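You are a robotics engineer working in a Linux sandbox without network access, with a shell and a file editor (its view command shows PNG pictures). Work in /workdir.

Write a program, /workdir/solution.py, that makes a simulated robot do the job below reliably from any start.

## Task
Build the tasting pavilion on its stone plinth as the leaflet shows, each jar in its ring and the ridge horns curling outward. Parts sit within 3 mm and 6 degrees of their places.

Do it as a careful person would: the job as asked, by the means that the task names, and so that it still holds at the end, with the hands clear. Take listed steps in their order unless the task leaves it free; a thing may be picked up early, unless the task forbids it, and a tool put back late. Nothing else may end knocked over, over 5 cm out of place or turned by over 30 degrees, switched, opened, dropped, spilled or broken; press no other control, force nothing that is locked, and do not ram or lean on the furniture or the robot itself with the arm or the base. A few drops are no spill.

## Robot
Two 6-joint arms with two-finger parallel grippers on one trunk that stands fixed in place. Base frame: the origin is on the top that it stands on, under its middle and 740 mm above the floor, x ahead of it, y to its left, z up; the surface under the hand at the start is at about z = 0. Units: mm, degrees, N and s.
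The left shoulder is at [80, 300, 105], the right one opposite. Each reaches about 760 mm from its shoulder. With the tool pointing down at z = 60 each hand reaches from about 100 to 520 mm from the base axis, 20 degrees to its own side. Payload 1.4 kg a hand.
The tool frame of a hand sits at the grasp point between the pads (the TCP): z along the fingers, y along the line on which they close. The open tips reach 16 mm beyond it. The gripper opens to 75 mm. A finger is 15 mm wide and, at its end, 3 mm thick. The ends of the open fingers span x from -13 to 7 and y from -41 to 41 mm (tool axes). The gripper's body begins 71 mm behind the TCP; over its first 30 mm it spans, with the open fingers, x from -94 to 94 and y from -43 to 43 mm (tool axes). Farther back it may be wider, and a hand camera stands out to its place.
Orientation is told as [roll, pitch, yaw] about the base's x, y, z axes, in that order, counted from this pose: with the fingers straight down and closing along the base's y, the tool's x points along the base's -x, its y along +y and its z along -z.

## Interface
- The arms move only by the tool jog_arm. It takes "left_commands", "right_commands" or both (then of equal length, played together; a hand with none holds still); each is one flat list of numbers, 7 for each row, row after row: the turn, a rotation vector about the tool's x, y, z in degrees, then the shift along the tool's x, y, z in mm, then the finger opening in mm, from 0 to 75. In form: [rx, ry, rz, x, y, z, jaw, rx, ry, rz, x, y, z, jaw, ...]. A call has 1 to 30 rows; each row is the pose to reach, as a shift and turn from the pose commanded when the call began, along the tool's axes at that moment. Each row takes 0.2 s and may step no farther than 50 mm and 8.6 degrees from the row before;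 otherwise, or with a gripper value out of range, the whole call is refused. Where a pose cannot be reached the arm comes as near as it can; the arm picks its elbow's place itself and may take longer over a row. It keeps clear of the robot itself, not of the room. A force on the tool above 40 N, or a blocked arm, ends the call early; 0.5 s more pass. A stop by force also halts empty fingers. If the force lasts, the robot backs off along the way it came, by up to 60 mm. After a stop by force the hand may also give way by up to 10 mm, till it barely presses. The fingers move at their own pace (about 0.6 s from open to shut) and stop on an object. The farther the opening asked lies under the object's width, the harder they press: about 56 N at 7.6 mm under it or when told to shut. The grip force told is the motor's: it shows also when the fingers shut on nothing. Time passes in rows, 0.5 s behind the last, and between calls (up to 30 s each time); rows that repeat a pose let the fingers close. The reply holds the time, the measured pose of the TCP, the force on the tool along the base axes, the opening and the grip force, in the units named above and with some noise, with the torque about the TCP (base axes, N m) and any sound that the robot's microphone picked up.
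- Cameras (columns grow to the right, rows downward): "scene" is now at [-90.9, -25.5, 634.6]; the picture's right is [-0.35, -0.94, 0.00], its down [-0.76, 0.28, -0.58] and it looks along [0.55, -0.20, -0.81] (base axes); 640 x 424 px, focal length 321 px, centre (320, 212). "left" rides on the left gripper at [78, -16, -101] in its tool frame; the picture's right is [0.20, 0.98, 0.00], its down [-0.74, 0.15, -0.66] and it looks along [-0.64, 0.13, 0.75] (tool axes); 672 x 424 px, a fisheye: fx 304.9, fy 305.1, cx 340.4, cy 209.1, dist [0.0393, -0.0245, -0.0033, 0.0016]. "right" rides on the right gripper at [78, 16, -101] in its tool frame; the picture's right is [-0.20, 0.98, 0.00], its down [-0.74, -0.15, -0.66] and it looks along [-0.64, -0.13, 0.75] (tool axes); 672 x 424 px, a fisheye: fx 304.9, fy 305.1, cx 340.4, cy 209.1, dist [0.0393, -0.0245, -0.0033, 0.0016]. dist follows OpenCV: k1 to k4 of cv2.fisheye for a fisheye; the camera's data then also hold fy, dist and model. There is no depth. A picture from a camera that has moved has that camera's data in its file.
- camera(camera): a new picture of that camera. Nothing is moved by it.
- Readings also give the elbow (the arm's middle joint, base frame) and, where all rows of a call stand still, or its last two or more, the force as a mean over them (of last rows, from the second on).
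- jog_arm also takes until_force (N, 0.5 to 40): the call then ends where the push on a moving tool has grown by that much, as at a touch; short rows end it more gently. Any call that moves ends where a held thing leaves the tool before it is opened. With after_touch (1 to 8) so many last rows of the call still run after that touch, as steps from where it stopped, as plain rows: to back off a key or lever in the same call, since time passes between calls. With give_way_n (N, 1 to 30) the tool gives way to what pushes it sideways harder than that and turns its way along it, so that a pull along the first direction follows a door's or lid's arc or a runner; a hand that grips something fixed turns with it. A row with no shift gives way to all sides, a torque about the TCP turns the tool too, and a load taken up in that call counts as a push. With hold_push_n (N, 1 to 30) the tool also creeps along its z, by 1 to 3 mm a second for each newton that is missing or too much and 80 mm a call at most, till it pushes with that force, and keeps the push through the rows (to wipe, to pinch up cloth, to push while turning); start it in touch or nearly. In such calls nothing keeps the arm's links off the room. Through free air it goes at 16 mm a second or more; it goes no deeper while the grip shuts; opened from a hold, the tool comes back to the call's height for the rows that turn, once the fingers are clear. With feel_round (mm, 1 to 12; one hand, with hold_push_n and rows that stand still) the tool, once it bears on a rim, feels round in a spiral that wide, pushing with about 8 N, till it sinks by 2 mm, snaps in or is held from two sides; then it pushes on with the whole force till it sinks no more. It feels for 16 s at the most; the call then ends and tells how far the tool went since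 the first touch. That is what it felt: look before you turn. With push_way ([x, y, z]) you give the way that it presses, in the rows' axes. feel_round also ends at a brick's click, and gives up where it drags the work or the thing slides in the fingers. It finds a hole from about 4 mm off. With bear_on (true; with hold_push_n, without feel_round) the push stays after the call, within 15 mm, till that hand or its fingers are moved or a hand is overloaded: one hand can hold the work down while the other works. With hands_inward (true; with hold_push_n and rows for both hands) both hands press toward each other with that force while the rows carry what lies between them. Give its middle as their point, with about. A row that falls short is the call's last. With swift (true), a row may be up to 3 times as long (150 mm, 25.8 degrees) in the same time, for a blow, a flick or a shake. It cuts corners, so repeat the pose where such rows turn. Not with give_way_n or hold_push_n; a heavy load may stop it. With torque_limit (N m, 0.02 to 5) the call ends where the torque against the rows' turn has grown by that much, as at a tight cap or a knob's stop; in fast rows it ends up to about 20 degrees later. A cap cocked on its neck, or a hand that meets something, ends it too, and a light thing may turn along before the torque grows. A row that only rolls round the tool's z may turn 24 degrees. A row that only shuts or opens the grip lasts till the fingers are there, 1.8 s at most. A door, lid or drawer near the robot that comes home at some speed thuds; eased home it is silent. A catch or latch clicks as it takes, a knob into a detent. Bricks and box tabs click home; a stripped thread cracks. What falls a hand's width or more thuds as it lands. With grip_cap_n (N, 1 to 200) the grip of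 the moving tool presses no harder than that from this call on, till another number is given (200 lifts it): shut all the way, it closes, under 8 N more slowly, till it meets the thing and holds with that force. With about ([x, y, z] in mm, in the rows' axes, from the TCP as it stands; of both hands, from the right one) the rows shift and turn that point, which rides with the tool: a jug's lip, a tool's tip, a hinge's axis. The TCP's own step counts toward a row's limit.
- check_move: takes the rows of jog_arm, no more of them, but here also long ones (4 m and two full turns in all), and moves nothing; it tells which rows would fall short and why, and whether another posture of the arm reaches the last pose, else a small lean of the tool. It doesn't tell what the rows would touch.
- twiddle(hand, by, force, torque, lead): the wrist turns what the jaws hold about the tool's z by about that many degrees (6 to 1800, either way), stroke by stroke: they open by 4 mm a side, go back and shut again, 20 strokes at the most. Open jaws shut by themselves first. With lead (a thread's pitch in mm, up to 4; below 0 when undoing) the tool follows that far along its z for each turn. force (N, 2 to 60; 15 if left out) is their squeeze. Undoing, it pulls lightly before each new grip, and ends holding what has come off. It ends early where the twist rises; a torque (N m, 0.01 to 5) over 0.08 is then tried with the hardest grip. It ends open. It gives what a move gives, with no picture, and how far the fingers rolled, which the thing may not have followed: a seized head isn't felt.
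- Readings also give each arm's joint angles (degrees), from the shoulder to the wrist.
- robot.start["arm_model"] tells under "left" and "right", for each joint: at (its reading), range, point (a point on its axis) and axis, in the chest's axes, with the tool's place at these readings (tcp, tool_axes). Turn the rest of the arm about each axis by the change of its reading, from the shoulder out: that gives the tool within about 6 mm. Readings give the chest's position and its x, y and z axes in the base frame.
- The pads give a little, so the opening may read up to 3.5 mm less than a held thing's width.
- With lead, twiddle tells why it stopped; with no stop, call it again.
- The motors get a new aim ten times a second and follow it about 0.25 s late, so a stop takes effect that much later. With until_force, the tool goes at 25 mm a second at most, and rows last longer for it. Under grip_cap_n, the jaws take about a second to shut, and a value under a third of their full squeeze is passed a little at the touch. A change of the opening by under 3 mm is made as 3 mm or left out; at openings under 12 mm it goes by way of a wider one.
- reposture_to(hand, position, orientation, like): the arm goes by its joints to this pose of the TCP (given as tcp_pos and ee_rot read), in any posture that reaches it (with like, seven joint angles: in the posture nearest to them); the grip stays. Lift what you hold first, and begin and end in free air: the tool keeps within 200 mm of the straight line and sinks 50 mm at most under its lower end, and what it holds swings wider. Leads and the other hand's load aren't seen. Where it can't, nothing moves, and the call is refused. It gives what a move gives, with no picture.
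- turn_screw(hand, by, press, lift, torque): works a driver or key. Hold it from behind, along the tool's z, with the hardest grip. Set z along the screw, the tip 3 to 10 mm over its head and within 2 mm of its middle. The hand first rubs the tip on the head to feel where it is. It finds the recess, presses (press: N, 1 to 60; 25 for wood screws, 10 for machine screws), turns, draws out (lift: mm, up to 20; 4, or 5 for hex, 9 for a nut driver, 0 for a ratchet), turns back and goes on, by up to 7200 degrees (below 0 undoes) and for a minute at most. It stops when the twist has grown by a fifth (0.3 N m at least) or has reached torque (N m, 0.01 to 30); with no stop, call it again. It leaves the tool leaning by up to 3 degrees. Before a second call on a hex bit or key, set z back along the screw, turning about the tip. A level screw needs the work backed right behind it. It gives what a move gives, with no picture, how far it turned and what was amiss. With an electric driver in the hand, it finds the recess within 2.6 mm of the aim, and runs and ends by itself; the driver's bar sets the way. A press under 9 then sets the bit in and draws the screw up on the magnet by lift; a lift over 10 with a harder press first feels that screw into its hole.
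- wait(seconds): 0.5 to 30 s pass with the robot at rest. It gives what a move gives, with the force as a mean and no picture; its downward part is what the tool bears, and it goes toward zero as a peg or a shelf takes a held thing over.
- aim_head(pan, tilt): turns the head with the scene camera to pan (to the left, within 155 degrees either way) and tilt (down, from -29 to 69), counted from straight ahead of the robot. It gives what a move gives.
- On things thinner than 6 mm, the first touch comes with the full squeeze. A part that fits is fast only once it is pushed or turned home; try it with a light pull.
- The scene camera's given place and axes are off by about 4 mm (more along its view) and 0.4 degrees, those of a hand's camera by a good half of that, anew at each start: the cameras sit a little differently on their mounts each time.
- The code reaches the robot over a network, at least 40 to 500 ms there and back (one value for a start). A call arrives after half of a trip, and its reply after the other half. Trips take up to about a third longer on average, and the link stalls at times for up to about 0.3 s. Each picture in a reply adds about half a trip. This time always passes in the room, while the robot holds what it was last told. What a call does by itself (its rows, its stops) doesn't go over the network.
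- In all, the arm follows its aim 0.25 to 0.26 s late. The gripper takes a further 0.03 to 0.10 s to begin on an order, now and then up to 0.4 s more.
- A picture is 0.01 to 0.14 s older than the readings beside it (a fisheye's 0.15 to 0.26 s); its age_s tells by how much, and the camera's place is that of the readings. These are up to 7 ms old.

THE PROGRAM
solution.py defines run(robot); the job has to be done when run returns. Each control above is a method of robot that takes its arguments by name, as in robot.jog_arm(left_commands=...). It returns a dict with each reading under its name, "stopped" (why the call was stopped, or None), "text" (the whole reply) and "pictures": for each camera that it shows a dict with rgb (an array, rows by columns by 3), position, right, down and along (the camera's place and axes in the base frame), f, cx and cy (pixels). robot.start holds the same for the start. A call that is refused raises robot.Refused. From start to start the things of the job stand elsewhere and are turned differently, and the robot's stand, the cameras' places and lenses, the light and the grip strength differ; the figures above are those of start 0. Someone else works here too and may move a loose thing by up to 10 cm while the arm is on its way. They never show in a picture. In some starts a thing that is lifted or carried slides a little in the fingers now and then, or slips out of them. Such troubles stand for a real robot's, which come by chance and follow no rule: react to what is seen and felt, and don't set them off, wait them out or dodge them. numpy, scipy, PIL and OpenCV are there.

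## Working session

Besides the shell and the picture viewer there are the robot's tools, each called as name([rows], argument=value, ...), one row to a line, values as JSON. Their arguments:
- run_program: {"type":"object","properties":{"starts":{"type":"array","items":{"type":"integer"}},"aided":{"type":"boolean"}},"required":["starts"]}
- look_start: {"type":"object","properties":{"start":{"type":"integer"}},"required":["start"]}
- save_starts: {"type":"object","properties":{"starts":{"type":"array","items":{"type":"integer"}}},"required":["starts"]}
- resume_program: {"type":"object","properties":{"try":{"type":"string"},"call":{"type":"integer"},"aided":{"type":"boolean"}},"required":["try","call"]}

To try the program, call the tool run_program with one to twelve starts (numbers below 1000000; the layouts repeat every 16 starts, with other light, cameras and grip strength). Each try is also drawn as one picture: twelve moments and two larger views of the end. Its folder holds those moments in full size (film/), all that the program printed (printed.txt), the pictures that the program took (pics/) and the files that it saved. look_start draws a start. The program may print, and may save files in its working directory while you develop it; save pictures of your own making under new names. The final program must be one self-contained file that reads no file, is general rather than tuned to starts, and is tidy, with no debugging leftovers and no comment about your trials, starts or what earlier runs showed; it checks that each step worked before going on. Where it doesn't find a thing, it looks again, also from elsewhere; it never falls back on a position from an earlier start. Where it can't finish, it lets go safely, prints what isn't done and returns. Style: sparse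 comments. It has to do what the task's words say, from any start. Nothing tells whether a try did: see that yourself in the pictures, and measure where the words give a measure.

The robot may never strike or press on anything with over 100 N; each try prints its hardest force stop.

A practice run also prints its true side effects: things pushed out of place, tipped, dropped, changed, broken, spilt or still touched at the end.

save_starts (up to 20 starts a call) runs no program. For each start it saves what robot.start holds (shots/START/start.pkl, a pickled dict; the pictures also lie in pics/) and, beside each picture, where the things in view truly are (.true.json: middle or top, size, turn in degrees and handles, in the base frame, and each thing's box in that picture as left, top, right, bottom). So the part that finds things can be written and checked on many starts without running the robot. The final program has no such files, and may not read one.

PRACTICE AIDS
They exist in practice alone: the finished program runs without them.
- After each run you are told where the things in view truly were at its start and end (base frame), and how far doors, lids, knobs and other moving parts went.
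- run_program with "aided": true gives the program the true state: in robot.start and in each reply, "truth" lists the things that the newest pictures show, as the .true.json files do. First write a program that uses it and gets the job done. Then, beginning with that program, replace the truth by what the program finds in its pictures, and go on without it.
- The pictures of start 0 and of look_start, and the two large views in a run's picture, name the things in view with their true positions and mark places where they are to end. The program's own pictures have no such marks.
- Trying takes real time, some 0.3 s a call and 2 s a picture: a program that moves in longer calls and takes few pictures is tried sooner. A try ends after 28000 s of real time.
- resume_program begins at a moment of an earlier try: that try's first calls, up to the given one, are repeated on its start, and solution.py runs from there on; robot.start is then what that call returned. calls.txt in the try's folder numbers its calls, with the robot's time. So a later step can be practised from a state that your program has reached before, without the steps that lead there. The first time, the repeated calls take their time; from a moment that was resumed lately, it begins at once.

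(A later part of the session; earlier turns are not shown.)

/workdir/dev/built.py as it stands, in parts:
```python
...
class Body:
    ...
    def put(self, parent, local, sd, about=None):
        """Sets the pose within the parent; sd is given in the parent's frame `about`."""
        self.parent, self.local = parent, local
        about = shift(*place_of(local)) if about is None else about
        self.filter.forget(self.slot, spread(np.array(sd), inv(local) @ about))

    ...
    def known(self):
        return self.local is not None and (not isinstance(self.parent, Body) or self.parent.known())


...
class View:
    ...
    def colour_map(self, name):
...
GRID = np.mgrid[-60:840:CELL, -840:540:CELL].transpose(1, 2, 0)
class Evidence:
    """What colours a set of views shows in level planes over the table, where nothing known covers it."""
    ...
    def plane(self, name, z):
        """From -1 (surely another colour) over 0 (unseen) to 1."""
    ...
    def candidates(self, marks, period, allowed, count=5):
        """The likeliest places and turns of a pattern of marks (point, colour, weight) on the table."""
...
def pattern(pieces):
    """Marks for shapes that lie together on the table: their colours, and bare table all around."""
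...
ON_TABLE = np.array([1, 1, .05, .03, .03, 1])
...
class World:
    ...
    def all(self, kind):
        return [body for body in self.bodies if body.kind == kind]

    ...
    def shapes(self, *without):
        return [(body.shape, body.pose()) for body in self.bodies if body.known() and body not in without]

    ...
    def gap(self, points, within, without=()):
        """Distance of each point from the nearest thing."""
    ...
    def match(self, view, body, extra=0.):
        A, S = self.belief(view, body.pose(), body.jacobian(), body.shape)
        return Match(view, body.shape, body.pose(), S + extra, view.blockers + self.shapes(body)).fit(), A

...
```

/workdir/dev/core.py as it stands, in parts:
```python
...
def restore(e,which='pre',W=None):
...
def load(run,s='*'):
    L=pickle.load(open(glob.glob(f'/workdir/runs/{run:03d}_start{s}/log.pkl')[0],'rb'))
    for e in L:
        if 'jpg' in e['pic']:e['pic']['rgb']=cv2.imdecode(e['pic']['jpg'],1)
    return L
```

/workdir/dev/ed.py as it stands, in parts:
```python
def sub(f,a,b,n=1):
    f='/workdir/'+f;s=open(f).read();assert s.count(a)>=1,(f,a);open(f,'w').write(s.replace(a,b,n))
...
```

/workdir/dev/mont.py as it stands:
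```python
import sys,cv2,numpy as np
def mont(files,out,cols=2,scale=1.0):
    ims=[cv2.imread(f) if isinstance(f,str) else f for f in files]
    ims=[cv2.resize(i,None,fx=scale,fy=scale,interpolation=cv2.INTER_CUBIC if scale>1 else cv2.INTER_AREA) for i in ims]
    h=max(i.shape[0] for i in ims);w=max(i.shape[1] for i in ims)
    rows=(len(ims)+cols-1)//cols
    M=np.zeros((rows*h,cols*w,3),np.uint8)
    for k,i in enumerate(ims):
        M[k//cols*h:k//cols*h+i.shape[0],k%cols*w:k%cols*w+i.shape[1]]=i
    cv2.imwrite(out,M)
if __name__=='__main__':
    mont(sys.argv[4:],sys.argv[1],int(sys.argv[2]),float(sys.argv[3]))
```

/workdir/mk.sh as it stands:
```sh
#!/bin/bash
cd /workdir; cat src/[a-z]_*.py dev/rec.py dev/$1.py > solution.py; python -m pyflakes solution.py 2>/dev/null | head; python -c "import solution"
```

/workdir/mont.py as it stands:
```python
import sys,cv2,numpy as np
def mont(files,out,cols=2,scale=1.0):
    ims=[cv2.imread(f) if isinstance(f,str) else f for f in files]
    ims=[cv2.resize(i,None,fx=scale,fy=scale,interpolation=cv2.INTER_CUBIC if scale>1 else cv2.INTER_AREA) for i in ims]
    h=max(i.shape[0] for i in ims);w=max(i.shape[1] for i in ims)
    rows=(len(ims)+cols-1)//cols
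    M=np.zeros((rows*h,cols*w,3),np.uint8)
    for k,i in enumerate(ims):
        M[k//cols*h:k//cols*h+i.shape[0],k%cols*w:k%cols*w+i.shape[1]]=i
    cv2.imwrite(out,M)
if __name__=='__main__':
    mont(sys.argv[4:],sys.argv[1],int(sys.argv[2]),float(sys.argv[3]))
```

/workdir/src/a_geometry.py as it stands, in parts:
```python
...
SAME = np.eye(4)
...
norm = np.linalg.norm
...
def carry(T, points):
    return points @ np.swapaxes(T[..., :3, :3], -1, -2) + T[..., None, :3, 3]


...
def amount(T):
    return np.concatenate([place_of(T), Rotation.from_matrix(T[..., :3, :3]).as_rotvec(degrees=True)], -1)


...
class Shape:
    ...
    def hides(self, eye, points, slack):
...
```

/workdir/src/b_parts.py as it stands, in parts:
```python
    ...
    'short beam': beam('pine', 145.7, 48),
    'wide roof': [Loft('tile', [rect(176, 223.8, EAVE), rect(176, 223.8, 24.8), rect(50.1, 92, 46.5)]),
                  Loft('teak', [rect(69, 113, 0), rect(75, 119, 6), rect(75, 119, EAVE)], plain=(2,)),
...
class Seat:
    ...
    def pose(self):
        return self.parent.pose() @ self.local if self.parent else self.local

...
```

```bash
cd /workdir && cat src/d_vision.py
```

```text
# ---------------------------------------------------------------- vision

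# Each material lies along a line in (log red/green, log blue/green), counted from the table's tint:
# the line's ends, its width and the range of log brightness.
COLOURS = {'table': ((-.03, .02), (.02, -.01), .05, (-.7, .5)),
           'stone': ((.05, 0), (.11, -.04), .06, (-1.6, -.3)),
           'sand': ((.11, -.12), (.17, -.24), .07, (-1.8, .5)),
           'paper': ((.08, -.06), (.12, -.12), .05, (-.6, .7)),
           'pine': ((.18, -.23), (.33, -.5), .065, (-1.5, .6)),
           'teak': ((.33, -.29), (.5, -.58), .075, (-2.2, .1)),
           'gold': ((.28, -.55), (.45, -1.2), .13, (-2, .3)),
           'tile': ((.56, -.24), (.76, -.35), .11, (-1.8, .2)),
           'red': ((.5, -.03), (1.1, -.1), .11, (-1.8, .3)),
           'green': ((-.25, -.14), (-.65, -.3), .11, (-1.8, .2)),
           'teal': ((-.65, -.1), (.11, -.12), .09, (-2, .6))}


def sample(image, u):
    u = np.asarray(u, np.float32)
    flat = u.reshape(-1, u.shape[-2], 2)
    out = cv2.remap(image, flat[..., 0], flat[..., 1], cv2.INTER_LINEAR, borderMode=cv2.BORDER_REPLICATE)
    return out.reshape(u.shape[:-1] + image.shape[2:])


class View:
    """One picture, with what the robot itself hides in it."""

    def __init__(self, picture, source, arms):
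        self.source, self.fisheye = source, 'dist' in picture
        self.rgb = cv2.GaussianBlur(picture['rgb'].astype(np.float32), (0, 0), .5)
        self.focal = np.array([picture['f'], picture.get('fy', picture['f'])])
        self.centre, self.dist = np.array([picture['cx'], picture['cy']]), picture.get('dist')
        self.postures, self.cache = [(arm, arm.q, arm.jaw) for arm in arms], {}
        self.locate()

    def locate(self):
        self.pose = self.source.eye()
        self.blockers, spheres = [], [(MAST[:, :3], MAST[:, 3] - 10)] if self.fisheye else []
        for arm, q, jaw in self.postures:
            T = arm.pose(q)
            self.blockers += [(FINGERS[s], T @ shift(y=s * jaw / 2)) for s in FINGERS] + [(PALM, T)]
            *links, (centres, radii) = arm.spheres(q, jaw)
            spheres += links[:3] if arm is self.source else links + [(centres[radii > 0], radii[radii > 0])]
        self.balls = np.vstack([c for c, _ in spheres]), np.concatenate([r for _, r in spheres])

    def pixels(self, P):
        if not self.fisheye:
            return P[..., :2] / np.maximum(P[..., 2:], 1) * self.focal + self.centre
        r = np.hypot(P[..., 0], P[..., 1]) + 1e-9
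        angle = np.arctan2(r, P[..., 2])
        bent = np.minimum(angle, 1.3)
        bent = angle * np.polyval([*self.dist[::-1], 1], bent ** 2)
        return P[..., :2] * (bent / r)[..., None] * self.focal + self.centre

    def project(self, points):
        return self.pixels(carry(inv(self.pose), points))

    def shows(self, u):
        inside = ((u > 3) & (u < np.array(self.rgb.shape[1::-1]) - 4)).all(-1)
        return inside & (norm(u - self.centre, axis=-1) < 322) if self.fisheye else inside

    def unhidden(self, points, blockers):
        eye = place_of(self.pose)
        ok = self.shows(self.project(points))
        centres, radii = self.balls[0] - eye, self.balls[1]
        depth = unit(points - eye) @ centres.T
        ok &= ~((depth > 0) & (depth < norm(points - eye, axis=1)[:, None])
                & ((centres ** 2).sum(1) - depth ** 2 < radii ** 2)).any(1)
        for shape, T in blockers:
            back = inv(T)
            ok[ok] = ~shape.hides(place_of(back @ self.pose), carry(back, points[ok]), .8)
        return ok

    def visible(self, shape, T, blockers):
        """Indices of the edge samples and of the skin samples that show."""
        eye = place_of(inv(T) @ self.pose)
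        a, b = (((eye - shape.edge) * n).sum(1) > 0 for n in (shape.left, shape.right))
        edges = np.flatnonzero((a != b) | (shape.sharp & a))
        skin = np.flatnonzero((unit(eye - shape.skin) * shape.facing).sum(1) > .25)
        ok = self.unhidden(carry(T, np.vstack([shape.edge[edges], shape.skin[skin]])), blockers + [(shape, T)])
        edges, skin = edges[ok[:len(edges)]], skin[ok[len(edges):]]
        return edges, (a != b)[edges], skin

    def slopes(self, T, points):
        """Pixels of a body's points and their change with each part of the body's small motion."""
        T = inv(self.pose) @ T
        u = self.pixels(carry(T @ motion(np.vstack([np.zeros(6), np.eye(6) * .01])), points))
        return u[0], (u[1:] - u[0]).transpose(1, 2, 0) / .01

    def edge_maps(self, blur):
        if 0 not in self.cache:
            smooth = cv2.GaussianBlur(self.rgb, (0, 0), .7)
            gx, gy = (cv2.Sobel(smooth, cv2.CV_32F, i, 1 - i, scale=1 / 8) for i in (1, 0))
            xx, yy, xy = (gx * gx).sum(2), (gy * gy).sum(2), (gx * gy).sum(2)
            strength, angle = (xx + yy) / (xx + yy + 30), np.arctan2(2 * xy, xx - yy)
            self.cache[0] = [strength * np.maximum(np.cos(angle - k * np.pi / 4), 0) ** 2 for k in range(8)]
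        if blur not in self.cache:
            self.cache[blur] = np.array([cv2.GaussianBlur(m, (0, 0), blur) for m in self.cache[0]])
        return self.cache[blur]

    def edge_offsets(self, u, normal, sigma):
        """How far along its normal each point lies from the edges near it, and how sure that is."""
        steps = np.arange(-np.ceil(2.5 * sigma) - 2, np.ceil(2.5 * sigma) + 2.1, .5)
        line, side = u[:, None] + steps[:, None] * normal[:, None], normal[:, None, ::-1] * [1.2, -1.2]
        profile = sum(sample(self.rgb, line + k * side) for k in (-1, 0, 1)) / 3
        g = norm(profile[:, 2:] - profile[:, :-2], axis=2)
        before, middle, after = g[:, :-2], g[:, 1:-1], g[:, 2:]
        peak = (middle >= before) & (middle > after) & (middle > 3.5)
        offset = steps[2:-2] + peak * .25 * (before - after) / np.minimum(before + after - 2 * middle, -1e-6)
        weight = peak * middle ** 2 / (middle ** 2 + 144) * np.exp(-offset ** 2 / (2 * sigma ** 2))
        total = weight.sum(1)
        return (weight * offset).sum(1) / (total + 1e-9), total / (total + .25)

    def colour_map(self, name):
        if 'shade' not in self.cache:
            light = np.log(self.rgb + 6)
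            self.cache['shade'] = light @ np.float32([[1, 0, 1 / 3], [-1, -1, 1 / 3], [0, 1, 1 / 3]])
            table = np.mgrid[50:560:12, -600:260:12, 0:1].reshape(3, -1).T.astype(float)
            table = table[self.unhidden(table, self.blockers)]
            if len(table) > 150:
                shade = sample(self.cache['shade'], self.project(table))
                shade = shade[(shade[:, 2] > np.median(shade[:, 2]) - .3) & (shade[:, 0] > -.4)]
                self.source.tints.append(np.median(shade[shade[:, 0] < np.percentile(shade[:, 0], 50)], 0))
            self.tint = np.median(self.source.tints or [(-.08, .02, 5.1)], 0)
        if name not in self.cache:
            start, end, width, (dark, bright) = COLOURS[name]
            shade = self.cache['shade'] - np.float32(self.tint + [*start, 0])
            line = np.float32(end) - np.float32(start)
            off = shade[..., :2] - (shade[..., :2] @ line / (line @ line)).clip(0, 1)[..., None] * line
            glare = shade[..., 2] - shade[..., 2].clip(dark, bright)
            self.cache[name] = 1 / (1 + ((off * off).sum(2) / width ** 2 + (glare / .15) ** 2) ** 3)
        return self.cache[name]


class Match:
    """Fits a shape, believed at the pose T with covariance S, to the edges in a view."""

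    def __init__(self, view, shape, T, S, blockers):
        self.view, self.shape, self.T, self.S, self.blockers = view, shape, T, S, blockers
        self.move, self.information = np.zeros(6), np.zeros((6, 6))
        self.support, self.colour, self.used = 0., 0., False
        self.refresh()

    def pose(self):
        return self.T @ motion(self.move)

    def refresh(self):
        self.edges, self.rim, skin = self.view.visible(self.shape, self.pose(), self.blockers)
        self.skin = skin[np.isin(self.shape.colour[skin], list(COLOURS))]
        self.size = self.outline()[3].sum() if len(self.edges) else 0.

    def outline(self):
        """Pixels, slopes, outward normals and weights (one per four pixels) of the visible edges."""
        shape, i, T = self.shape, self.edges, self.pose()
        u, slopes = self.view.slopes(T, shape.edge[i])
        along, outward = (np.einsum('ijk,ik->ij', slopes[..., :3], v[i])
                          for v in (shape.along, shape.left + shape.right))
        normal = unit(along[:, ::-1] * [1, -1])
        normal *= np.where((normal * outward).sum(1) < 0, -1, 1)[:, None]
        return u, slopes, normal, np.minimum(norm(along, axis=1) / 4, 1)

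    def search(self):
        """Tries many poses where the belief is too vague to follow the nearest edges."""
        view, root, tries = self.view, np.linalg.cholesky(self.S), np.zeros((1, 6))
        _, slopes, _, _ = self.outline()
        vague = np.sqrt(((slopes @ root) ** 2).sum((1, 2)).mean())
        scale, rounds = 1.3, 0
        while vague * scale > 1.2 and rounds < 6 and self.size > 5:
            u, slopes, normal, weight = self.outline()
            some = RANDOM.choice(len(u), 160, p=weight / weight.sum())
            tries = np.repeat(tries, 1500 // len(tries), 0)
            tries[1:] += RANDOM.normal(0, scale, (len(tries) - 1, 6))
            moves = tries @ root.T - self.move

            def lookup(u, slopes):
                at = np.rint(u + (moves @ slopes.reshape(-1, 6).T).reshape(len(moves), -1, 2)).astype(int)
                return at[..., 1].clip(0, view.rgb.shape[0] - 1), at[..., 0].clip(0, view.rgb.shape[1] - 1)

            blur = 3 if vague * scale > 10 else 1.5 if vague * scale > 3 else .7
            direction = np.rint(np.arctan2(normal[some, 1], normal[some, 0]) * 8 / np.pi).astype(int) % 8
            score = view.edge_maps(blur)[(direction, *lookup(u[some], slopes[some]))].mean(1) * (1 + blur / 3)
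            skin = self.skin[:80]
            for name in set(self.shape.colour[skin]):
                points = self.shape.skin[skin[self.shape.colour[skin] == name]]
                score += view.colour_map(name)[lookup(*view.slopes(self.pose(), points))].sum(1) / len(skin) * .5
            tries = tries[np.argsort((tries ** 2).sum(1) / 2 - 60 * score)[:25]]
            self.move, scale, rounds = root @ tries[0], scale * .5, rounds + 1
            if rounds % 2 == 0:
                self.refresh()

    def refine(self):
        prior = block_diag(np.linalg.inv(self.S), 1 / .3 ** 2)
        swell = 0.
        for k, sigma in enumerate((2.2, 1.6, 1.2, 1, .8, .8)):
            if k in (0, 3) and self.move.any():
                self.refresh()
            if self.size < 5:
                return
            u, slopes, normal, weight = self.outline()
            offset, sure = self.view.edge_offsets(u + normal * (swell * self.rim)[:, None], normal, sigma)
            J = np.c_[np.einsum('ij,ijk->ik', normal, slopes), self.rim]
            w = weight * sure / (.5 * sigma) ** 2 / (1 + self.size / 50)
            H = J.T @ (J * w[:, None])
            step = np.linalg.solve(H + prior, J.T @ (w * offset) - prior @ np.r_[self.move, swell])
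            self.move, swell = self.move + step[:6], swell + step[6]
        self.information = H[:6, :6] - np.outer(H[6, :6], H[6, :6]) / (H[6, 6] + prior[6, 6])
        weight = weight * np.where(self.rim, 1, .3)
        self.support = (weight * sure).sum() / weight.sum()
        names, u = self.shape.colour[self.skin], self.view.project(carry(self.pose(), self.shape.skin[self.skin]))
        seen = [sample(self.view.colour_map(name), u[names == name]) for name in set(names)]
        self.colour = np.concatenate(seen).mean() if len(names) > 3 else 1.

    def fit(self):
        if self.size > 5:
            self.search()
            self.refine()
        return self

    def surprise(self):
        return np.sqrt(self.move @ np.linalg.solve(self.S, self.move))

    def good(self):
        return self.size > 8 and self.support > .42 and self.colour > max(.25, 1.5 - 2 * self.support)


CELL = 3.
GRID = np.mgrid[-60:840:CELL, -840:540:CELL].transpose(1, 2, 0)


class Evidence:
    """What colours a set of views shows in level planes over the table, where nothing known covers it."""

    def __init__(self, views, blockers):
        self.views, self.masks, self.cache = views, [], {}
        for view in views:
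            mask = np.zeros(view.rgb.shape[:2], np.uint8)
            cv2.circle(mask, view.centre.astype(int), 322 if view.fisheye else 999, 1, -1)
            outlines = [carry(T, loft.points + (np.roll(loft.points, k, 0) - loft.points) / 2)
                        for shape, T in view.blockers + blockers for loft in shape.lofts for k in (0, 1)]
            outlines = [np.vstack(pair) for pair in zip(outlines[::2], outlines[1::2])]
            ball = np.vstack([np.eye(3), -np.eye(3), unit(np.array(list(itertools.product((-1, 1), repeat=3))))])
            for points in outlines + [c + r * 1.1 * ball for c, r in zip(*view.balls)]:
                points = carry(inv(view.pose), points)
                if points[:, 2].min() > 0:
                    cv2.fillConvexPoly(mask, cv2.convexHull(view.pixels(points).clip(-9999, 9999).astype(np.int32)), 0)
            self.masks.append(mask.astype(np.float32))

    def plane(self, name, z):
        """From -1 (surely another colour) over 0 (unseen) to 1."""
        if z not in self.cache:
            points = np.dstack([GRID, np.full(GRID.shape[:2], z)])
            pixels = [view.project(points) for view in self.views]
            self.cache[z] = [(u, sample(mask, u) * view.shows(u))
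                             for u, mask, view in zip(pixels, self.masks, self.views)]
        if (name, z) not in self.cache:
            total = sum(seen * (2 * sample(view.colour_map(name), u) - 1)
                        for view, (u, seen) in zip(self.views, self.cache[z]))
            self.cache[name, z] = total / np.maximum(sum(seen for _, seen in self.cache[z]), 1)
        return self.cache[name, z]

    def candidates(self, marks, period, allowed, count=5):
        """The likeliest places and turns of a pattern of marks (point, colour, weight) on the table."""
        points, names, weights = (np.array(column) for column in zip(*marks))
        level = 6 if points[:, 2].max() < 80 else 10
        planes = [self.plane(name, level * round(z / level)) for name, z in zip(names, points[:, 2])]
        reach = norm(points[:, :2], axis=1).max()
        pad = int(reach / CELL) + 2
        rows, cols = np.nonzero(allowed)
        r0, r1, c0, c1 = rows.min(), rows.max() + 1, cols.min(), cols.max() + 1
        padded = {id(p): np.pad(p, pad).astype(np.float32) for p in planes}
        yaws = np.arange(*period, min(15, 400 / reach))
        scores = np.zeros((len(yaws), r1 - r0, c1 - c0), np.float32)
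        for score, yaw in zip(scores, yaws):
            cells = np.rint(carry(turn(Z, yaw), points)[:, :2] / CELL).astype(int) + pad
            for (i, j), plane, weight in zip(cells, planes, weights):
                cv2.scaleAdd(padded[id(plane)][r0 + i:r1 + i, c0 + j:c1 + j], weight, score, score)
        best, which, out = np.where(allowed[r0:r1, c0:c1], scores.max(0), -1), scores.argmax(0), []
        for _ in range(count):
            i, j = np.unravel_index(best.argmax(), best.shape)
            out.append((best[i, j], shift(*GRID[r0 + i, c0 + j]) @ turn(Z, yaws[which[i, j]])))
            best[max(i - 4, 0):i + 5, max(j - 4, 0):j + 5] = -1
        return out


def pattern(pieces):
    """Marks for shapes that lie together on the table: their colours, and bare table all around."""
    inside = []
    for k, (shape, T) in enumerate(pieces):
        up = shape.facing @ T[2, :3] > -.1
        for name in sorted(set(shape.colour) & set(COLOURS)):
            i = np.flatnonzero(up & (shape.colour == name))
            i = i[:max(8, 70 * len(i) // up.sum()) // (6 if k else 1)]
            inside += [(p, name) for p in carry(T, shape.skin[i] - 1.5 * shape.facing[i])]
    hull = ConvexHull(carry(pieces[0][1], pieces[0][0].corners)[:, :2])
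    corners = hull.points[hull.vertices]
    sides = np.roll(corners, -1, 0) - corners
    ends = np.cumsum(norm(sides, axis=1))
    marks = [(p, name, .7 / len(inside)) for p, name in inside]
    for s in (np.arange(36) + .5) / 36 * ends[-1]:
        i = np.searchsorted(ends, s)
        along = unit(sides[i])
        marks.append(((*(corners[i] + sides[i] - along * (ends[i] - s) + 7 * along[::-1] * [1, -1]), 0), 'table', .3 / 36))
    return marks


def leaflet_pattern():
    """The sheet's blank margin, with no paper beside it and bare table before it."""
    foot, top = SHAPES['leaflet'].corners[:2] * [1, 0, 1]
    marks = []
    for y in np.linspace(-200, 200, 15):
        marks += [(foot + (top - foot) * 10 / 265 + (0, y, 0), 'paper', 1), (foot + (-10, y, 0), 'table', 1)]
    for z, side in itertools.product(range(20, 240, 30), (-1, 1)):
        p = foot + (top - foot) * z / 265
        marks += [(p + (0, side * 204, 0), 'paper', 1), (p + (0, side * 220, 0), 'paper', -1)]
    return [(p, name, weight / len(marks)) for p, name, weight in marks]
```

View /workdir/runs/011_start0/film.png

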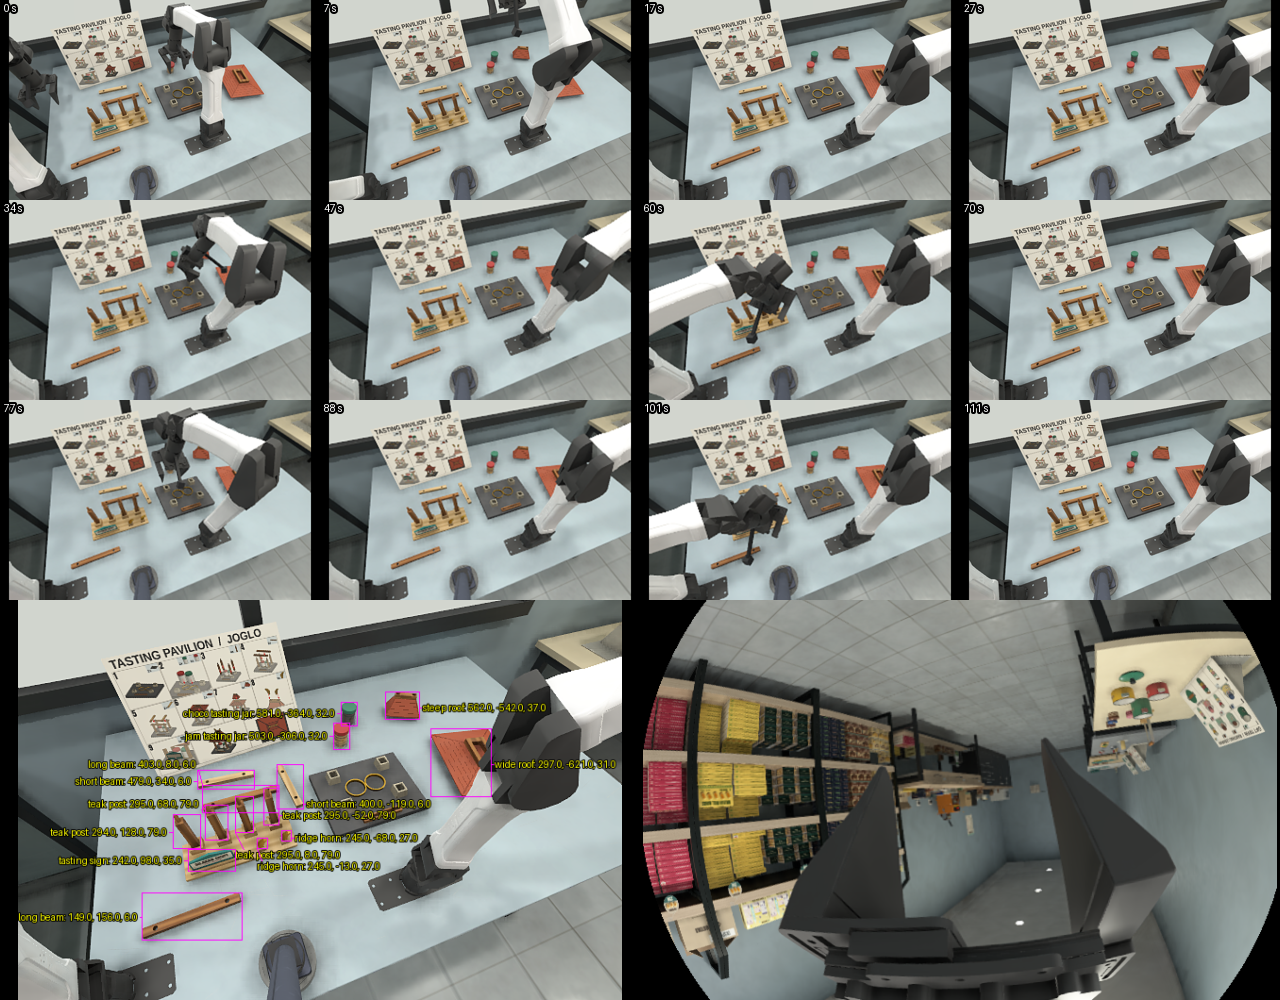

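```bash
cd /workdir && cat src/b_parts.py && cd dev && cat > t1.py <<'E'
from core import *
L=load(11)
W,v0=restore(L[0],'pre')
Wl,_=restore(L[5],'pre')
views=[]
for i in 0,3,4:
    _,v=restore(L[i],'pre'); views.append(v)
W,_=restore(L[5],'pre')
body=W.all('wide roof')[0]
ev=Evidence(views,W.shapes())
reach = np.min([norm(GRID - (60, y), axis=2) for y in (-300, 300)], 0)
allowed = (reach < 820) & (reach > 70) & (GRID[..., 0] > 20) & (norm(GRID, axis=2) > 70)
for sc,T in ev.candidates(pattern([(body.shape,SAME)]),(0,180),allowed):
    body.put(None, T, ON_TABLE * [5, 5, 1, 1, 1, 4])
    print(sc,amount(T),W.gap(carry(T, body.shape.cloud), 5., [body]).min(),[(round(m.size),round(m.support,2),round(m.colour,2)) for m in [W.match(v,body)[0] for v in views]])
    body.local=None
for b in W.bodies: print(b.kind,b.known() and amount(b.pose()))
E
python t1.py
```

```text
# ---------------------------------------------------------------- the kit

SLAB = 20.
HALL = 12.5
SOCKETS = [(HALL + i * 48, j * 70) for i in (1, -1) for j in (-1, 1)]
POST_SEATS = [shift(25, y, 10) for y in (-90, -30, 30, 90)]
HORN_SEATS = [shift(-25, y, 10) for y in (-100, -45)]
SIGN_SEAT = shift(-28, 60, 10)
RACKED = {'post': (POST_SEATS, 20), 'horn': (HORN_SEATS, 11), 'sign': ([SIGN_SEAT], 8)}
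SHOULDER = 115.
EAVE, POCKET, RIDGE = 21.6, 49.1, 63.2


def cup(colour, outer, mouth, z, x=0., y=0., taper=0., solid=True):
    (a, b), (c, d), (foot, top) = outer, mouth, z
    rings = [(a + taper, b + taper, foot), (a, b, top), (c, d, top), (c - 2.5, d - 2.5, top - 3), (c - 2.5, d - 2.5, foot)]
    return Loft(colour, [rect(*ring, x, y) for ring in rings], False, (3, 4), solid)


def beam(colour, length, reach):
    holes = [Loft('hole', [circle(8.85, z, 0, y, 16) for z in (.09, 11.91)], False, solid=False)
             for y in (-reach, reach)]
    return [Loft(colour, [rect(17.95, length, .1), rect(17.95, length, 11.9)])] + holes


def jar(colour):
    return [Loft(colour, [circle(44, 49.5), circle(44, 62.6)]),
            Loft('glass', [circle(44.2, 2.7), circle(44.2, 49.5)], plain=(1,))]


SHAPES = {name: Shape(lofts) for name, lofts in {
    'plinth': [Loft('stone', [rect(194.6, 249.5, 3), rect(194.6, 249.5, 19.25)]),
               cup('teak', (15.05, 100), (7.8, 93.2), (SLAB, 30.2), -82.4)]
    + [cup('sand', (26.2, 26.2), (19.35, 19.35), (SLAB, 42.2), x, y, 5.65) for x, y in SOCKETS]
    + [Loft('gold', [circle(d, z, HALL, y) for d, z in ((53.6, SLAB), (53.6, 27.1), (47.3, 27.1), (47.3, SLAB))], False)
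       for y in (-27, 27)],
    'rack': [Loft('pine', [rect(89.4, 249.3, .5), rect(89.4, 249.3, 8.9)]),
             cup('pine', (18, 102.1), (7.8, 93.2), (10, 17.8), *SIGN_SEAT[:2, 3])]
    + [cup('pine', (30.1, 30.1), (19.9, 19.9), (10, 30), *T[:2, 3]) for T in POST_SEATS]
    + [cup('pine', (20.1, 20.1), (11.65, 11.65), (10, 21), *T[:2, 3]) for T in HORN_SEATS],
    'leaflet': [Loft('paper', [[(-96.5, y, 0), (42, y, 265), (96.5, y, 0)] for y in (-210, 210)])],
    'red jar': jar('red'),
    'green jar': jar('green'),
    'post': [Loft('teak', [rect(16.1, 16.1, 0), rect(16.1, 16.1, SHOULDER)]),
             Loft('teak', [circle(d, z, n=12) for d, z in ((7.9, SHOULDER), (7.9, 134.5), (3.4, 138.6))], plain=(1,))],
    'long beam': beam('teak', 189.8, 70),
    'short beam': beam('pine', 145.7, 48),
    'wide roof': [Loft('tile', [rect(176, 223.8, EAVE), rect(176, 223.8, 24.8), rect(50.1, 92, 46.5)]),
                  Loft('teak', [rect(69, 113, 0), rect(75, 119, 6), rect(75, 119, EAVE)], plain=(2,)),
                  cup('teak', (50.1, 92), (29.8, 63.6), (46.5, 61.2), solid=False)]
    + [Loft(None, [rect(a, b, z, s * x, s * y) for z in (46, 61)])
       for a, b, x, y in ((10, 92, 20, 0), (50, 14, 0, 39)) for s in (-1, 1)],
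    'steep roof': [Loft('tile', [rect(61.6, 103.8, 12.1), rect(61.6, 103.8, 15.2), rect(16, 66.5, 61.6)]),
                   Loft('teak', [rect(21, 55, 0), rect(25, 59, 3), rect(25, 59, 12.1)], plain=(2,)),
                   Loft('teak', [rect(16, 64, 61.6), rect(16, 64, 74.2)])]
    + [Loft('hole', [rect(11.6, 11.6, z, 0, y) for z in (74.21, 64)], False, (1,), False) for y in (-24, 24)],
    'horn': [Loft('gold', plate([(-4, 0), (4, 0), (4, 11), (6.1, 11), (6.1, 20), (-.8, 27.6), (-9.8, 32.8), (-16.3, 32),
                                 (-8.6, 22), (-6.1, 11), (-4, 11)], 8))],
    'sign': [Loft('teal', plate([(-44.9, 0), (44.9, 0), (44.9, 37.8), (0, 50), (-44.9, 37.8)], 5)),
             Loft('paper', plate([(-42, 11), (42, 11), (42, 36), (-42, 36)], 5.2), solid=False)],
}.items()}


class Grip:
    """A pose of the tool on a part."""

    def __init__(self, pose, width, opening, cost=0.):
        self.pose, self.width, self.opening, self.cost = pose, width, opening, cost


PADS = shift(-2, 0, 8)


def pinch(pad, heading, tilt, width, gap, cost, cant=0.):
    """A grip told by where the middle of the fingertips goes."""
    pose = shift(*pad) @ turn(X, cant) @ pointing(heading, tilt) @ inv(PADS)
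    return Grip(pose, width, min(width + 2 * gap, 75.), cost)


def above(floor, tilt):
    """Height of the fingertips' middle at which their lowest corner just clears a floor."""
    return floor + 2 + 8 * np.cos(np.radians(tilt)) + (9 if tilt > 0 else 11) * abs(np.sin(np.radians(tilt)))


def beam_grips(offsets):
    return [pinch((0, y, above(0, tilt)), 90, tilt, 18, 8, abs(y) / 30 + abs(tilt - 12) / 14)
            for y in offsets for tilt in (-20, -10, 0, 10, 20, 28, 35)]


def horn_grip(side, tilt, cant=40):
    """Across the horn: one pad flat on its sloping back, the other's lowest corner under its curl."""
    t = np.radians(tilt)
    pad = (side * (8 * np.cos(t) - 6 * np.sin(t) + 1), 11, 18 + 8 * np.sin(t) + 6 * np.cos(t))
    return pinch(carry(turn(X, cant), np.array([pad]))[0], 90 - 90 * side, tilt, 13, 6, 3 + abs(tilt - 35) / 20, cant)


JAR_GRIPS = [pinch((0, 0, 50), 0, tilt, 44, 5, abs(tilt - 25) / 15) for tilt in (0, 15, 25, 35, 45, 52)]
GRIPS = {
    'red jar': JAR_GRIPS,
    'green jar': JAR_GRIPS,
    'post': [pinch((3 * np.sin(np.radians(tilt)), 0, z), 0, tilt, 16, 9, abs(tilt - 35) / 15 + abs(z - 85) / 20)
             for z in (72, 85, 100) for tilt in (10, 22, 35, 45, 55, 65)],
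    'long beam': beam_grips((-70, -50, -25, 0, 25, 50, 70)),
    'short beam': beam_grips((-45, -22, 0, 22, 45)),
    'wide roof': [pinch((0, 39.2, above(49, tilt)), heading, tilt, 14, 8, abs(tilt - 24) / 10)
                  for heading in (0, 180) for tilt in (20, 24, 28)]
    + [pinch((0, 0, above(46, tilt)), 90, tilt, 50, 8, abs(tilt - 10) / 15) for tilt in (0, 15, 28, 38)],
    'steep roof': [pinch((0, 0, above(60, tilt)), 0, tilt, 65, 5, abs(tilt - 35) / 20) for tilt in (20, 35, 42, 50)]
    + [pinch((0, y, above(59, tilt)), 90, tilt, 16, 9, abs(tilt - 15) / 20 + abs(y) / 8)
       for y in (0, 20) for tilt in (-15, 0, 7, 15, 30, 45, 58)],
    'horn': [pinch((0, -3, above(13, tilt)), heading, tilt, 8, 8, abs(tilt - 15) / 20)
             for heading in (90, -90) for tilt in (0, 15, 30, 42)]
    + [horn_grip(side, tilt) for side in (1, -1) for tilt in (25, 35, 42, 48, 54, 62)],
    'sign': [pinch((0, y, above(26 - abs(y) / 5, tilt)), 90, tilt, 5, 7, abs(tilt - 10) / 20 + abs(y) / 25)
             for y in (-30, 0, 30) for tilt in (-45, -30, -15, 0, 15, 28, 40, 50)],
}
# How often a part fits onto itself in a full turn, and how far it may be tipped while it is carried.
FOLDS = {'red jar': 24, 'green jar': 24, 'post': 4, 'horn': 1}
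TIPPING = {'red jar': 35, 'green jar': 35, 'wide roof': 30}


class Seat:
    """A place for a part, left by lifting it by `depth`. It may lean toward the robot on the way."""

    def __init__(self, parent, local, depth, leans=(0,)):
        self.parent, self.local, self.depth, self.leans = parent, local, depth, leans

    def pose(self):
        return self.parent.pose() @ self.local if self.parent else self.local

    def way(self, lean, heights):
        """Poses of the part at these heights above where it is let go."""
        heights, T = np.asarray(heights, float), self.pose()
        axes = (self.parent.pose() if self.parent else SAME) * (1, 1, 1, 0) + shift(*place_of(T)) * (0, 0, 0, 1)
        return axes @ shift(z=heights) @ turn(Y, -lean * np.clip(heights / self.depth, 0, 1)) @ inv(axes) @ T

    def last(self, lean, tool, opening):
        """Where the open hand is before it draws back; `tool` is its pose on the part."""
        return self.pose() @ tool


class Slot(Seat):
    """The eave leaves no room for an upright hand: the part goes in leaning, then a finger sets it upright."""

    def way(self, lean, heights):
        return self.pose() @ shift(.9, 0, 10 - self.depth) @ turn(Y, -lean) @ shift(z=heights)

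    def last(self, lean, tool, opening):
        tips = carry(tool, np.array([[-6, 0, 14], [6, 0, 14]]))[:, 2].min()
        lean = lean + 11
        across = opening / 2 * np.cos(np.radians(lean)) - 2.5
        return self.pose() @ shift(across, 0, tips + 5) @ turn(Y, -lean) @ shift(z=-tips) @ tool
0.19168174 [ 315.   -270.      0.      0.      0.     89.81] -8.01084683278913 [(177, np.float64(0.52), np.float32(0.0)), (179, np.float64(0.55), np.float32(0.0)), (179, np.float64(0.55), np.float32(0.0))]
0.1908375 [ 315.   -255.      0.      0.      0.     89.81] -8.01144066401666 [(176, np.float64(0.5), np.float32(0.0)), (179, np.float64(0.53), np.float32(0.0)), (180, np.float64(0.53), np.float32(0.0))]
0.17965694 [ 330.   -261.      0.      0.      0.     92.62] -8.011793410042486 [(170, np.float64(0.5), np.float32(0.0)), (178, np.float64(0.55), np.float32(0.0)), (178, np.float64(0.55), np.float32(0.0))]
0.17705855 [ 315.   -234.      0.      0.      0.    123.49] -8.010968645317131 [(175, np.float64(0.38), np.float32(0.0)), (178, np.float64(0.38), np.float32(0.0)), (178, np.float64(0.38), np.float32(0.0))]
0.16666023 [ 294.   -270.      0.      0.      0.    179.62] -8.57892695012864 [(162, np.float64(0.53), np.float32(0.0)), (173, np.float64(0.58), np.float32(0.0)), (179, np.float64(0.59), np.float32(0.0))]
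plinth [ 314.33 -303.24    0.      0.     -0.     -0.07]
rack [276.62  33.64   0.    -0.    -0.    -0.16]
leaflet [657.   -6.    0.    0.    0.    4.1]
wide roof False
steep roof [ 568.94 -548.07   -0.     -0.      0.    153.79]
red jar [ 509.75 -312.34   -0.     -0.     -0.     -1.92]
green jar [ 588.22 -368.86   -0.     -0.     -0.     -1.9 ]
sign [248.79  93.72  10.    -0.    -0.    -0.16]
long beam [156.54 151.94   0.     0.     0.     1.95]
short beam [ 407.58 -123.12    0.     -0.      0.     94.77]
horn [251.34 -66.28  10.    -0.    -0.    -0.16]
long beam [409.64   3.38  -0.    -0.     0.    -0.29]
short beam [485.29  28.02   0.     0.     0.    -3.78]
horn [251.49 -11.28  10.    -0.    -0.    -0.16]
post [301.37 -56.42  10.    -0.    -0.    -0.16]
post [301.54   3.58  10.    -0.    -0.    -0.16]
post [301.7   63.57  10.    -0.    -0.    -0.16]
post [301.87 123.57  10.    -0.    -0.    -0.16]
```

```bash
cd /workdir/dev && cat >> t1.py <<'E'
from collections import Counter
P=pattern([(body.shape,SAME)])
print(Counter(n for _,n,_ in P))
o=[]
for v in views:
    o+=[v.rgb[...,::-1].astype(np.uint8), cv2.cvtColor(np.uint8(v.colour_map('tile')*255),8)]
    print(v.tint)
o+=[cv2.cvtColor(np.uint8((ev.plane('tile',30)+1)*127),8)]
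mont(o,'../v/a.png',2)
E
python t1.py | tail -4; cat ../src/a_geometry.py | sed -n 95,199p
```

```text
Counter({np.str_('tile'): 40, 'table': 36, np.str_('teak'): 29})
[-0.05 -0.01  5.27]
[-0.05 -0.01  5.3 ]
[-0.05 -0.01  5.31]
def unit(v):
    return v / (norm(v, axis=-1, keepdims=True) + 1e-9)


def pointing(heading, tilt):
    """Tool turned from straight down toward a heading, with the camera on the lower side."""
    return turn(Z, heading) @ turn(Y, -np.asarray(tilt)) @ DOWN


# ---------------------------------------------------------------- shapes

def rect(a, b, z, x=0., y=0.):
    return [(x + i * a / 2, y + j * b / 2, z) for i, j in ((-1, -1), (1, -1), (1, 1), (-1, 1))]


def circle(d, z, x=0., y=0., n=24):
    r = d / 2 * (1 + (np.pi / n) ** 2 / 3)
    return [(x + r * np.cos(t), y + r * np.sin(t), z) for t in np.arange(n) * 2 * np.pi / n]


def plate(outline, thick, x=0.):
    return [[(x + s * thick / 2, y, z) for y, z in outline] for s in (-1, 1)]


class Loft:
    """Rings joined by faces. The rings in `plain` show no edges; a loft of no colour doesn't show at all."""

    def __init__(self, colour, rings, caps=True, plain=(), solid=True):
        self.colour, self.rings, self.caps, self.plain = colour, np.array(rings, float), caps, plain
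        self.points = self.rings.reshape(-1, 3)
        self.planes = None
        if solid:
            facets = ConvexHull(self.points).equations[:, :3]
            normals = unit(np.unique(np.vstack([facets, np.eye(3), -np.eye(3)]).round(2) + 0., axis=0))
            self.planes = normals.T, (self.points @ normals.T).max(0)
        self.low, self.high = self.points.min(0), self.points.max(0)

    def faces(self):
        m, n = self.rings.shape[:2]
        out = [[a * n + i, a * n + (i + 1) % n, (a + 1) * n + (i + 1) % n, (a + 1) * n + i]
               for a in range(m - 1) for i in range(n)]
        return out + ([list(range(n))[::-1], list(range((m - 1) * n, m * n))] if self.caps else [])


class Shape:
    def __init__(self, lofts, gap=2.5):
        self.lofts = lofts
        self.corners = np.vstack([loft.points for loft in lofts])
        self.low, self.high = self.corners.min(0), self.corners.max(0)
        self.middle, self.radius = (self.low + self.high) / 2, norm(self.high - self.low) / 2
        triangles, colours, samples = [], [], []
        for loft in (loft for loft in lofts if loft.colour):
            V, n, sides = loft.points, loft.rings.shape[1], {}
            for face in loft.faces():
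                normal = unit(np.cross(V[face], np.roll(V[face], -1, 0)).sum(0))
                for a, b in zip(face, face[1:] + face[:1]):
                    sides.setdefault((min(a, b), max(a, b)), []).append(normal)
                triangles += [V[[face[0], a, b]] for a, b in zip(face[1:], face[2:])]
                colours += [loft.colour] * (len(face) - 2)
            for (a, b), normals in sides.items():
                if a // n in loft.plain and b // n in loft.plain:
                    continue
                count = max(1, round(norm(V[b] - V[a]) / gap))
                step = (V[b] - V[a]) / count
                samples += [(V[a] + (i + .5) * step, step, normals[0], normals[-1]) for i in range(count)]
        self.triangles = T = np.array(triangles)
        self.edge, self.along, self.left, self.right = np.array(samples).transpose(1, 0, 2)
        bend = (self.left * self.right).sum(1)
        self.sharp = (bend < .85) | (self.left == self.right).all(1)
        area = np.cross(T[:, 1] - T[:, 0], T[:, 2] - T[:, 0])
        chosen = RANDOM.choice(len(T), 400, p=norm(area, axis=1) / norm(area, axis=1).sum())
        self.skin = np.einsum('ij,ijk->ik', RANDOM.dirichlet([1.5] * 3, 400), T[chosen])
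        self.facing, self.colour = unit(area[chosen]), np.array(colours)[chosen]
        cloud = np.vstack([self.corners, self.edge, self.skin])
        self.cloud = cloud[np.unique((cloud // 9).astype(int), axis=0, return_index=True)[1]]

    def hides(self, eye, points, slack):
        out = np.zeros(len(points), bool)
        far = norm(points - eye, axis=1)
        rays, centre = (points - eye) / far[:, None], self.middle - eye
        depth = rays @ centre
        near = np.flatnonzero((centre @ centre - depth ** 2 < self.radius ** 2) & (depth - self.radius < far))
        if len(near):
            T = self.triangles - eye
            normal = np.cross(T[:, 1] - T[:, 0], T[:, 2] - T[:, 0])
            offset = (normal * T[:, 0]).sum(1)
            T, normal, offset = T[offset < 0], normal[offset < 0], offset[offset < 0]
            hit = (rays[near] @ normal.T) * (far[near, None] - slack) < offset
            for a in range(3):
                hit &= rays[near] @ np.cross(T[:, a], T[:, (a + 1) % 3]).T < 0
            out[near] = hit.any(1)
        return out

    def distance(self, points, within):
        """Distance of each point from the solid, a little short near edges and cut off at `within`."""
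        out = np.array(np.broadcast_to(within, len(points)), float)
        box = np.maximum(self.low - points, points - self.high).max(1)
        near = np.flatnonzero(box < out)
        for loft in self.lofts if len(near) else ():
            if loft.planes:
                i = near[np.maximum(loft.low - points[near], points[near] - loft.high).max(1) < out[near]]
                out[i] = np.minimum(out[i], (points[i] @ loft.planes[0] - loft.planes[1]).max(1))
        return out
```

View /workdir/v/a.png

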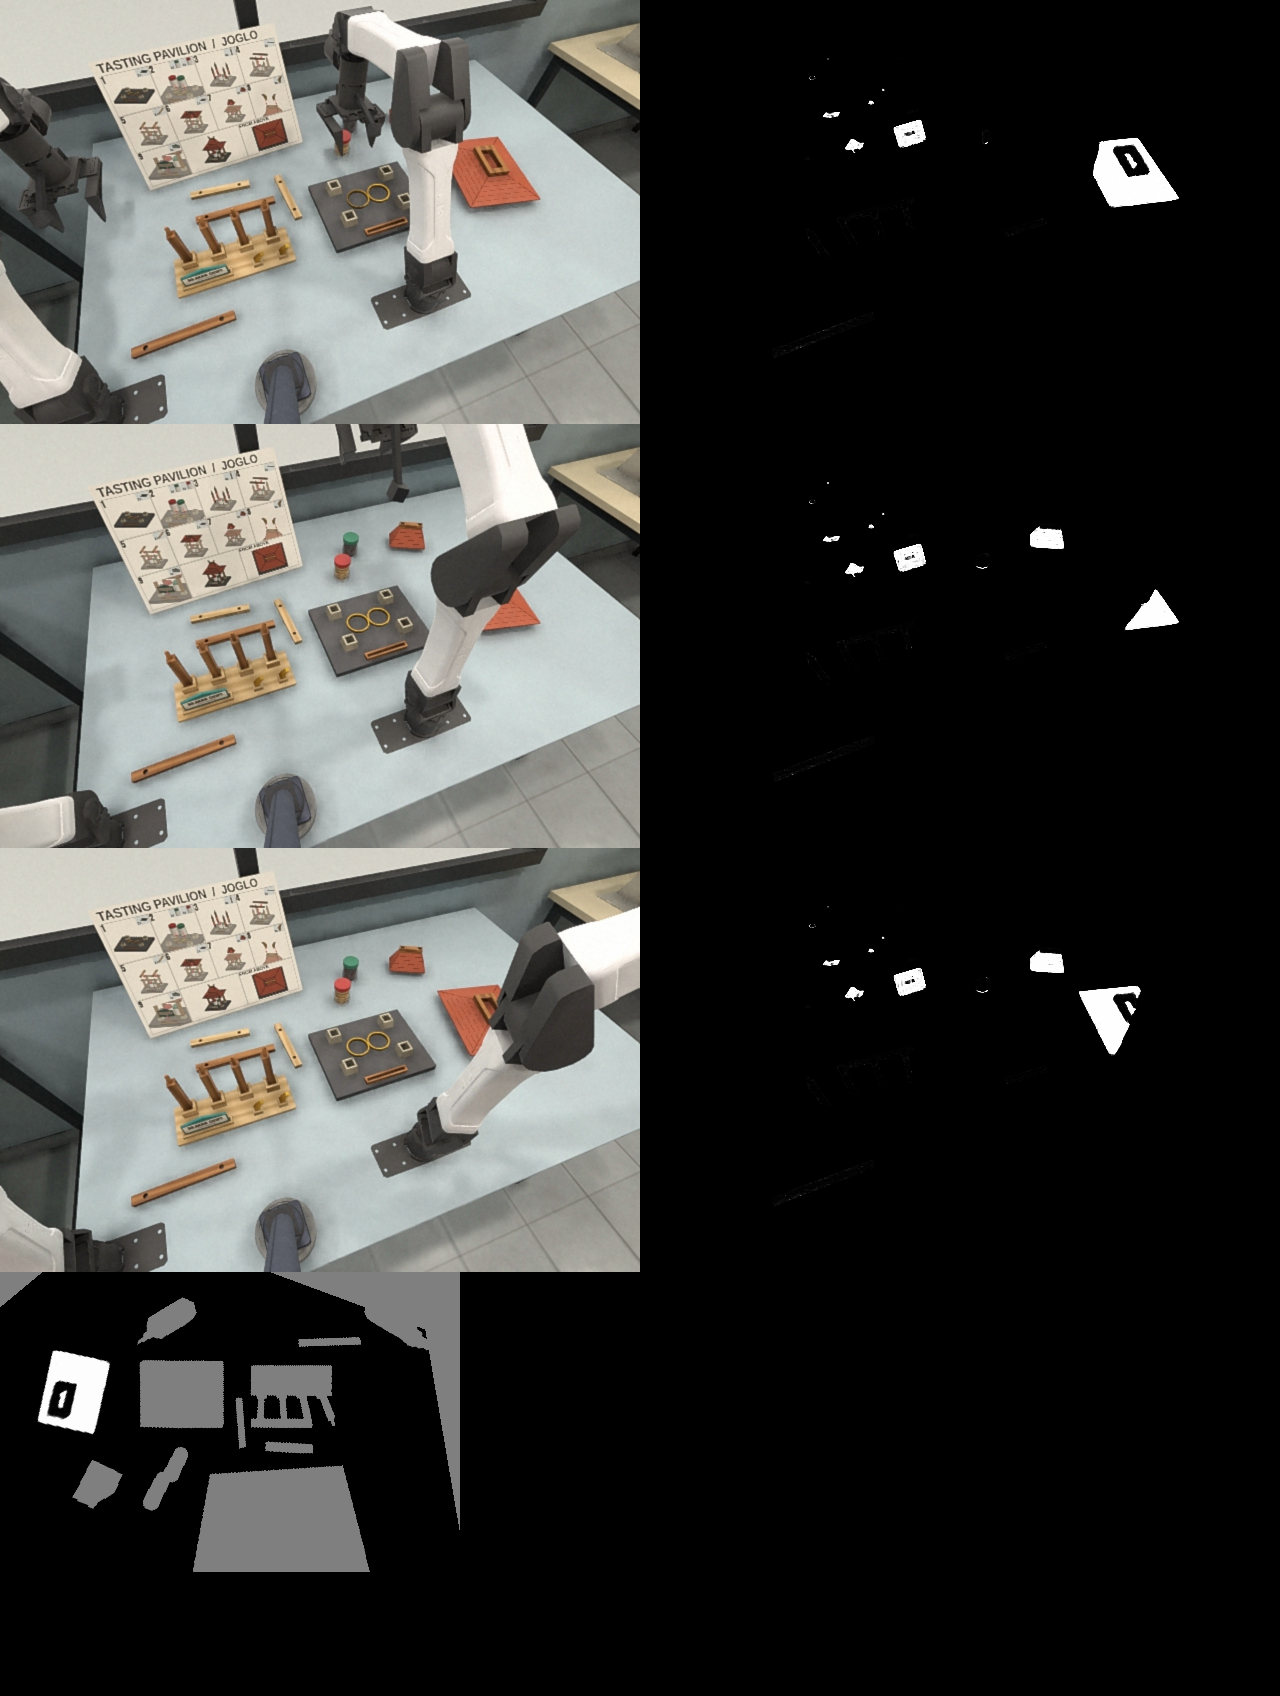

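```bash
cd /workdir/dev && cat ed.py && python - <<'E'
from ed import *
sub('d_vision',"""        up = shape.facing @ T[2, :3] > -.1
""","""        sky = shape.middle + 900 * T[2, :3]
        up = (shape.facing @ T[2, :3] > -.1) & ~shape.hides(sky, shape.skin + shape.facing, .5)
""")
E
python t1.py | head -3; cd ..; ./mk.sh full
```

```text
def sub(f,a,b,n=1):
    f='/workdir/'+f;s=open(f).read();assert s.count(a)>=1,(f,a);open(f,'w').write(s.replace(a,b,n))
def cut(f,a,b,new):
    f='/workdir/'+f;s=open(f).read();i=s.index(a);j=s.index(b,i) if b else len(s);open(f,'w').write(s[:i]+new+s[j:])
0.19168174 [ 315.   -270.      0.      0.      0.     89.81] -8.01084683278913 [(177, np.float64(0.52), np.float32(0.0)), (179, np.float64(0.55), np.float32(0.0)), (179, np.float64(0.55), np.float32(0.0))]
0.1908375 [ 315.   -255.      0.      0.      0.     89.81] -8.01144066401666 [(176, np.float64(0.5), np.float32(0.0)), (179, np.float64(0.53), np.float32(0.0)), (180, np.float64(0.53), np.float32(0.0))]
0.17965694 [ 330.   -261.      0.      0.      0.     92.62] -8.011793410042486 [(170, np.float64(0.5), np.float32(0.0)), (178, np.float64(0.55), np.float32(0.0)), (178, np.float64(0.55), np.float32(0.0))]Traceback (most recent call last):
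  File "<stdin>", line 2, in <module>
  File "/workdir/dev/ed.py", line 2, in sub
    f='/workdir/'+f;s=open(f).read();assert s.count(a)>=1,(f,a);open(f,'w').write(s.replace(a,b,n))
                      ~~~~^^^
FileNotFoundError: [Errno 2] No such file or directory: '/workdir/d_vision'
```

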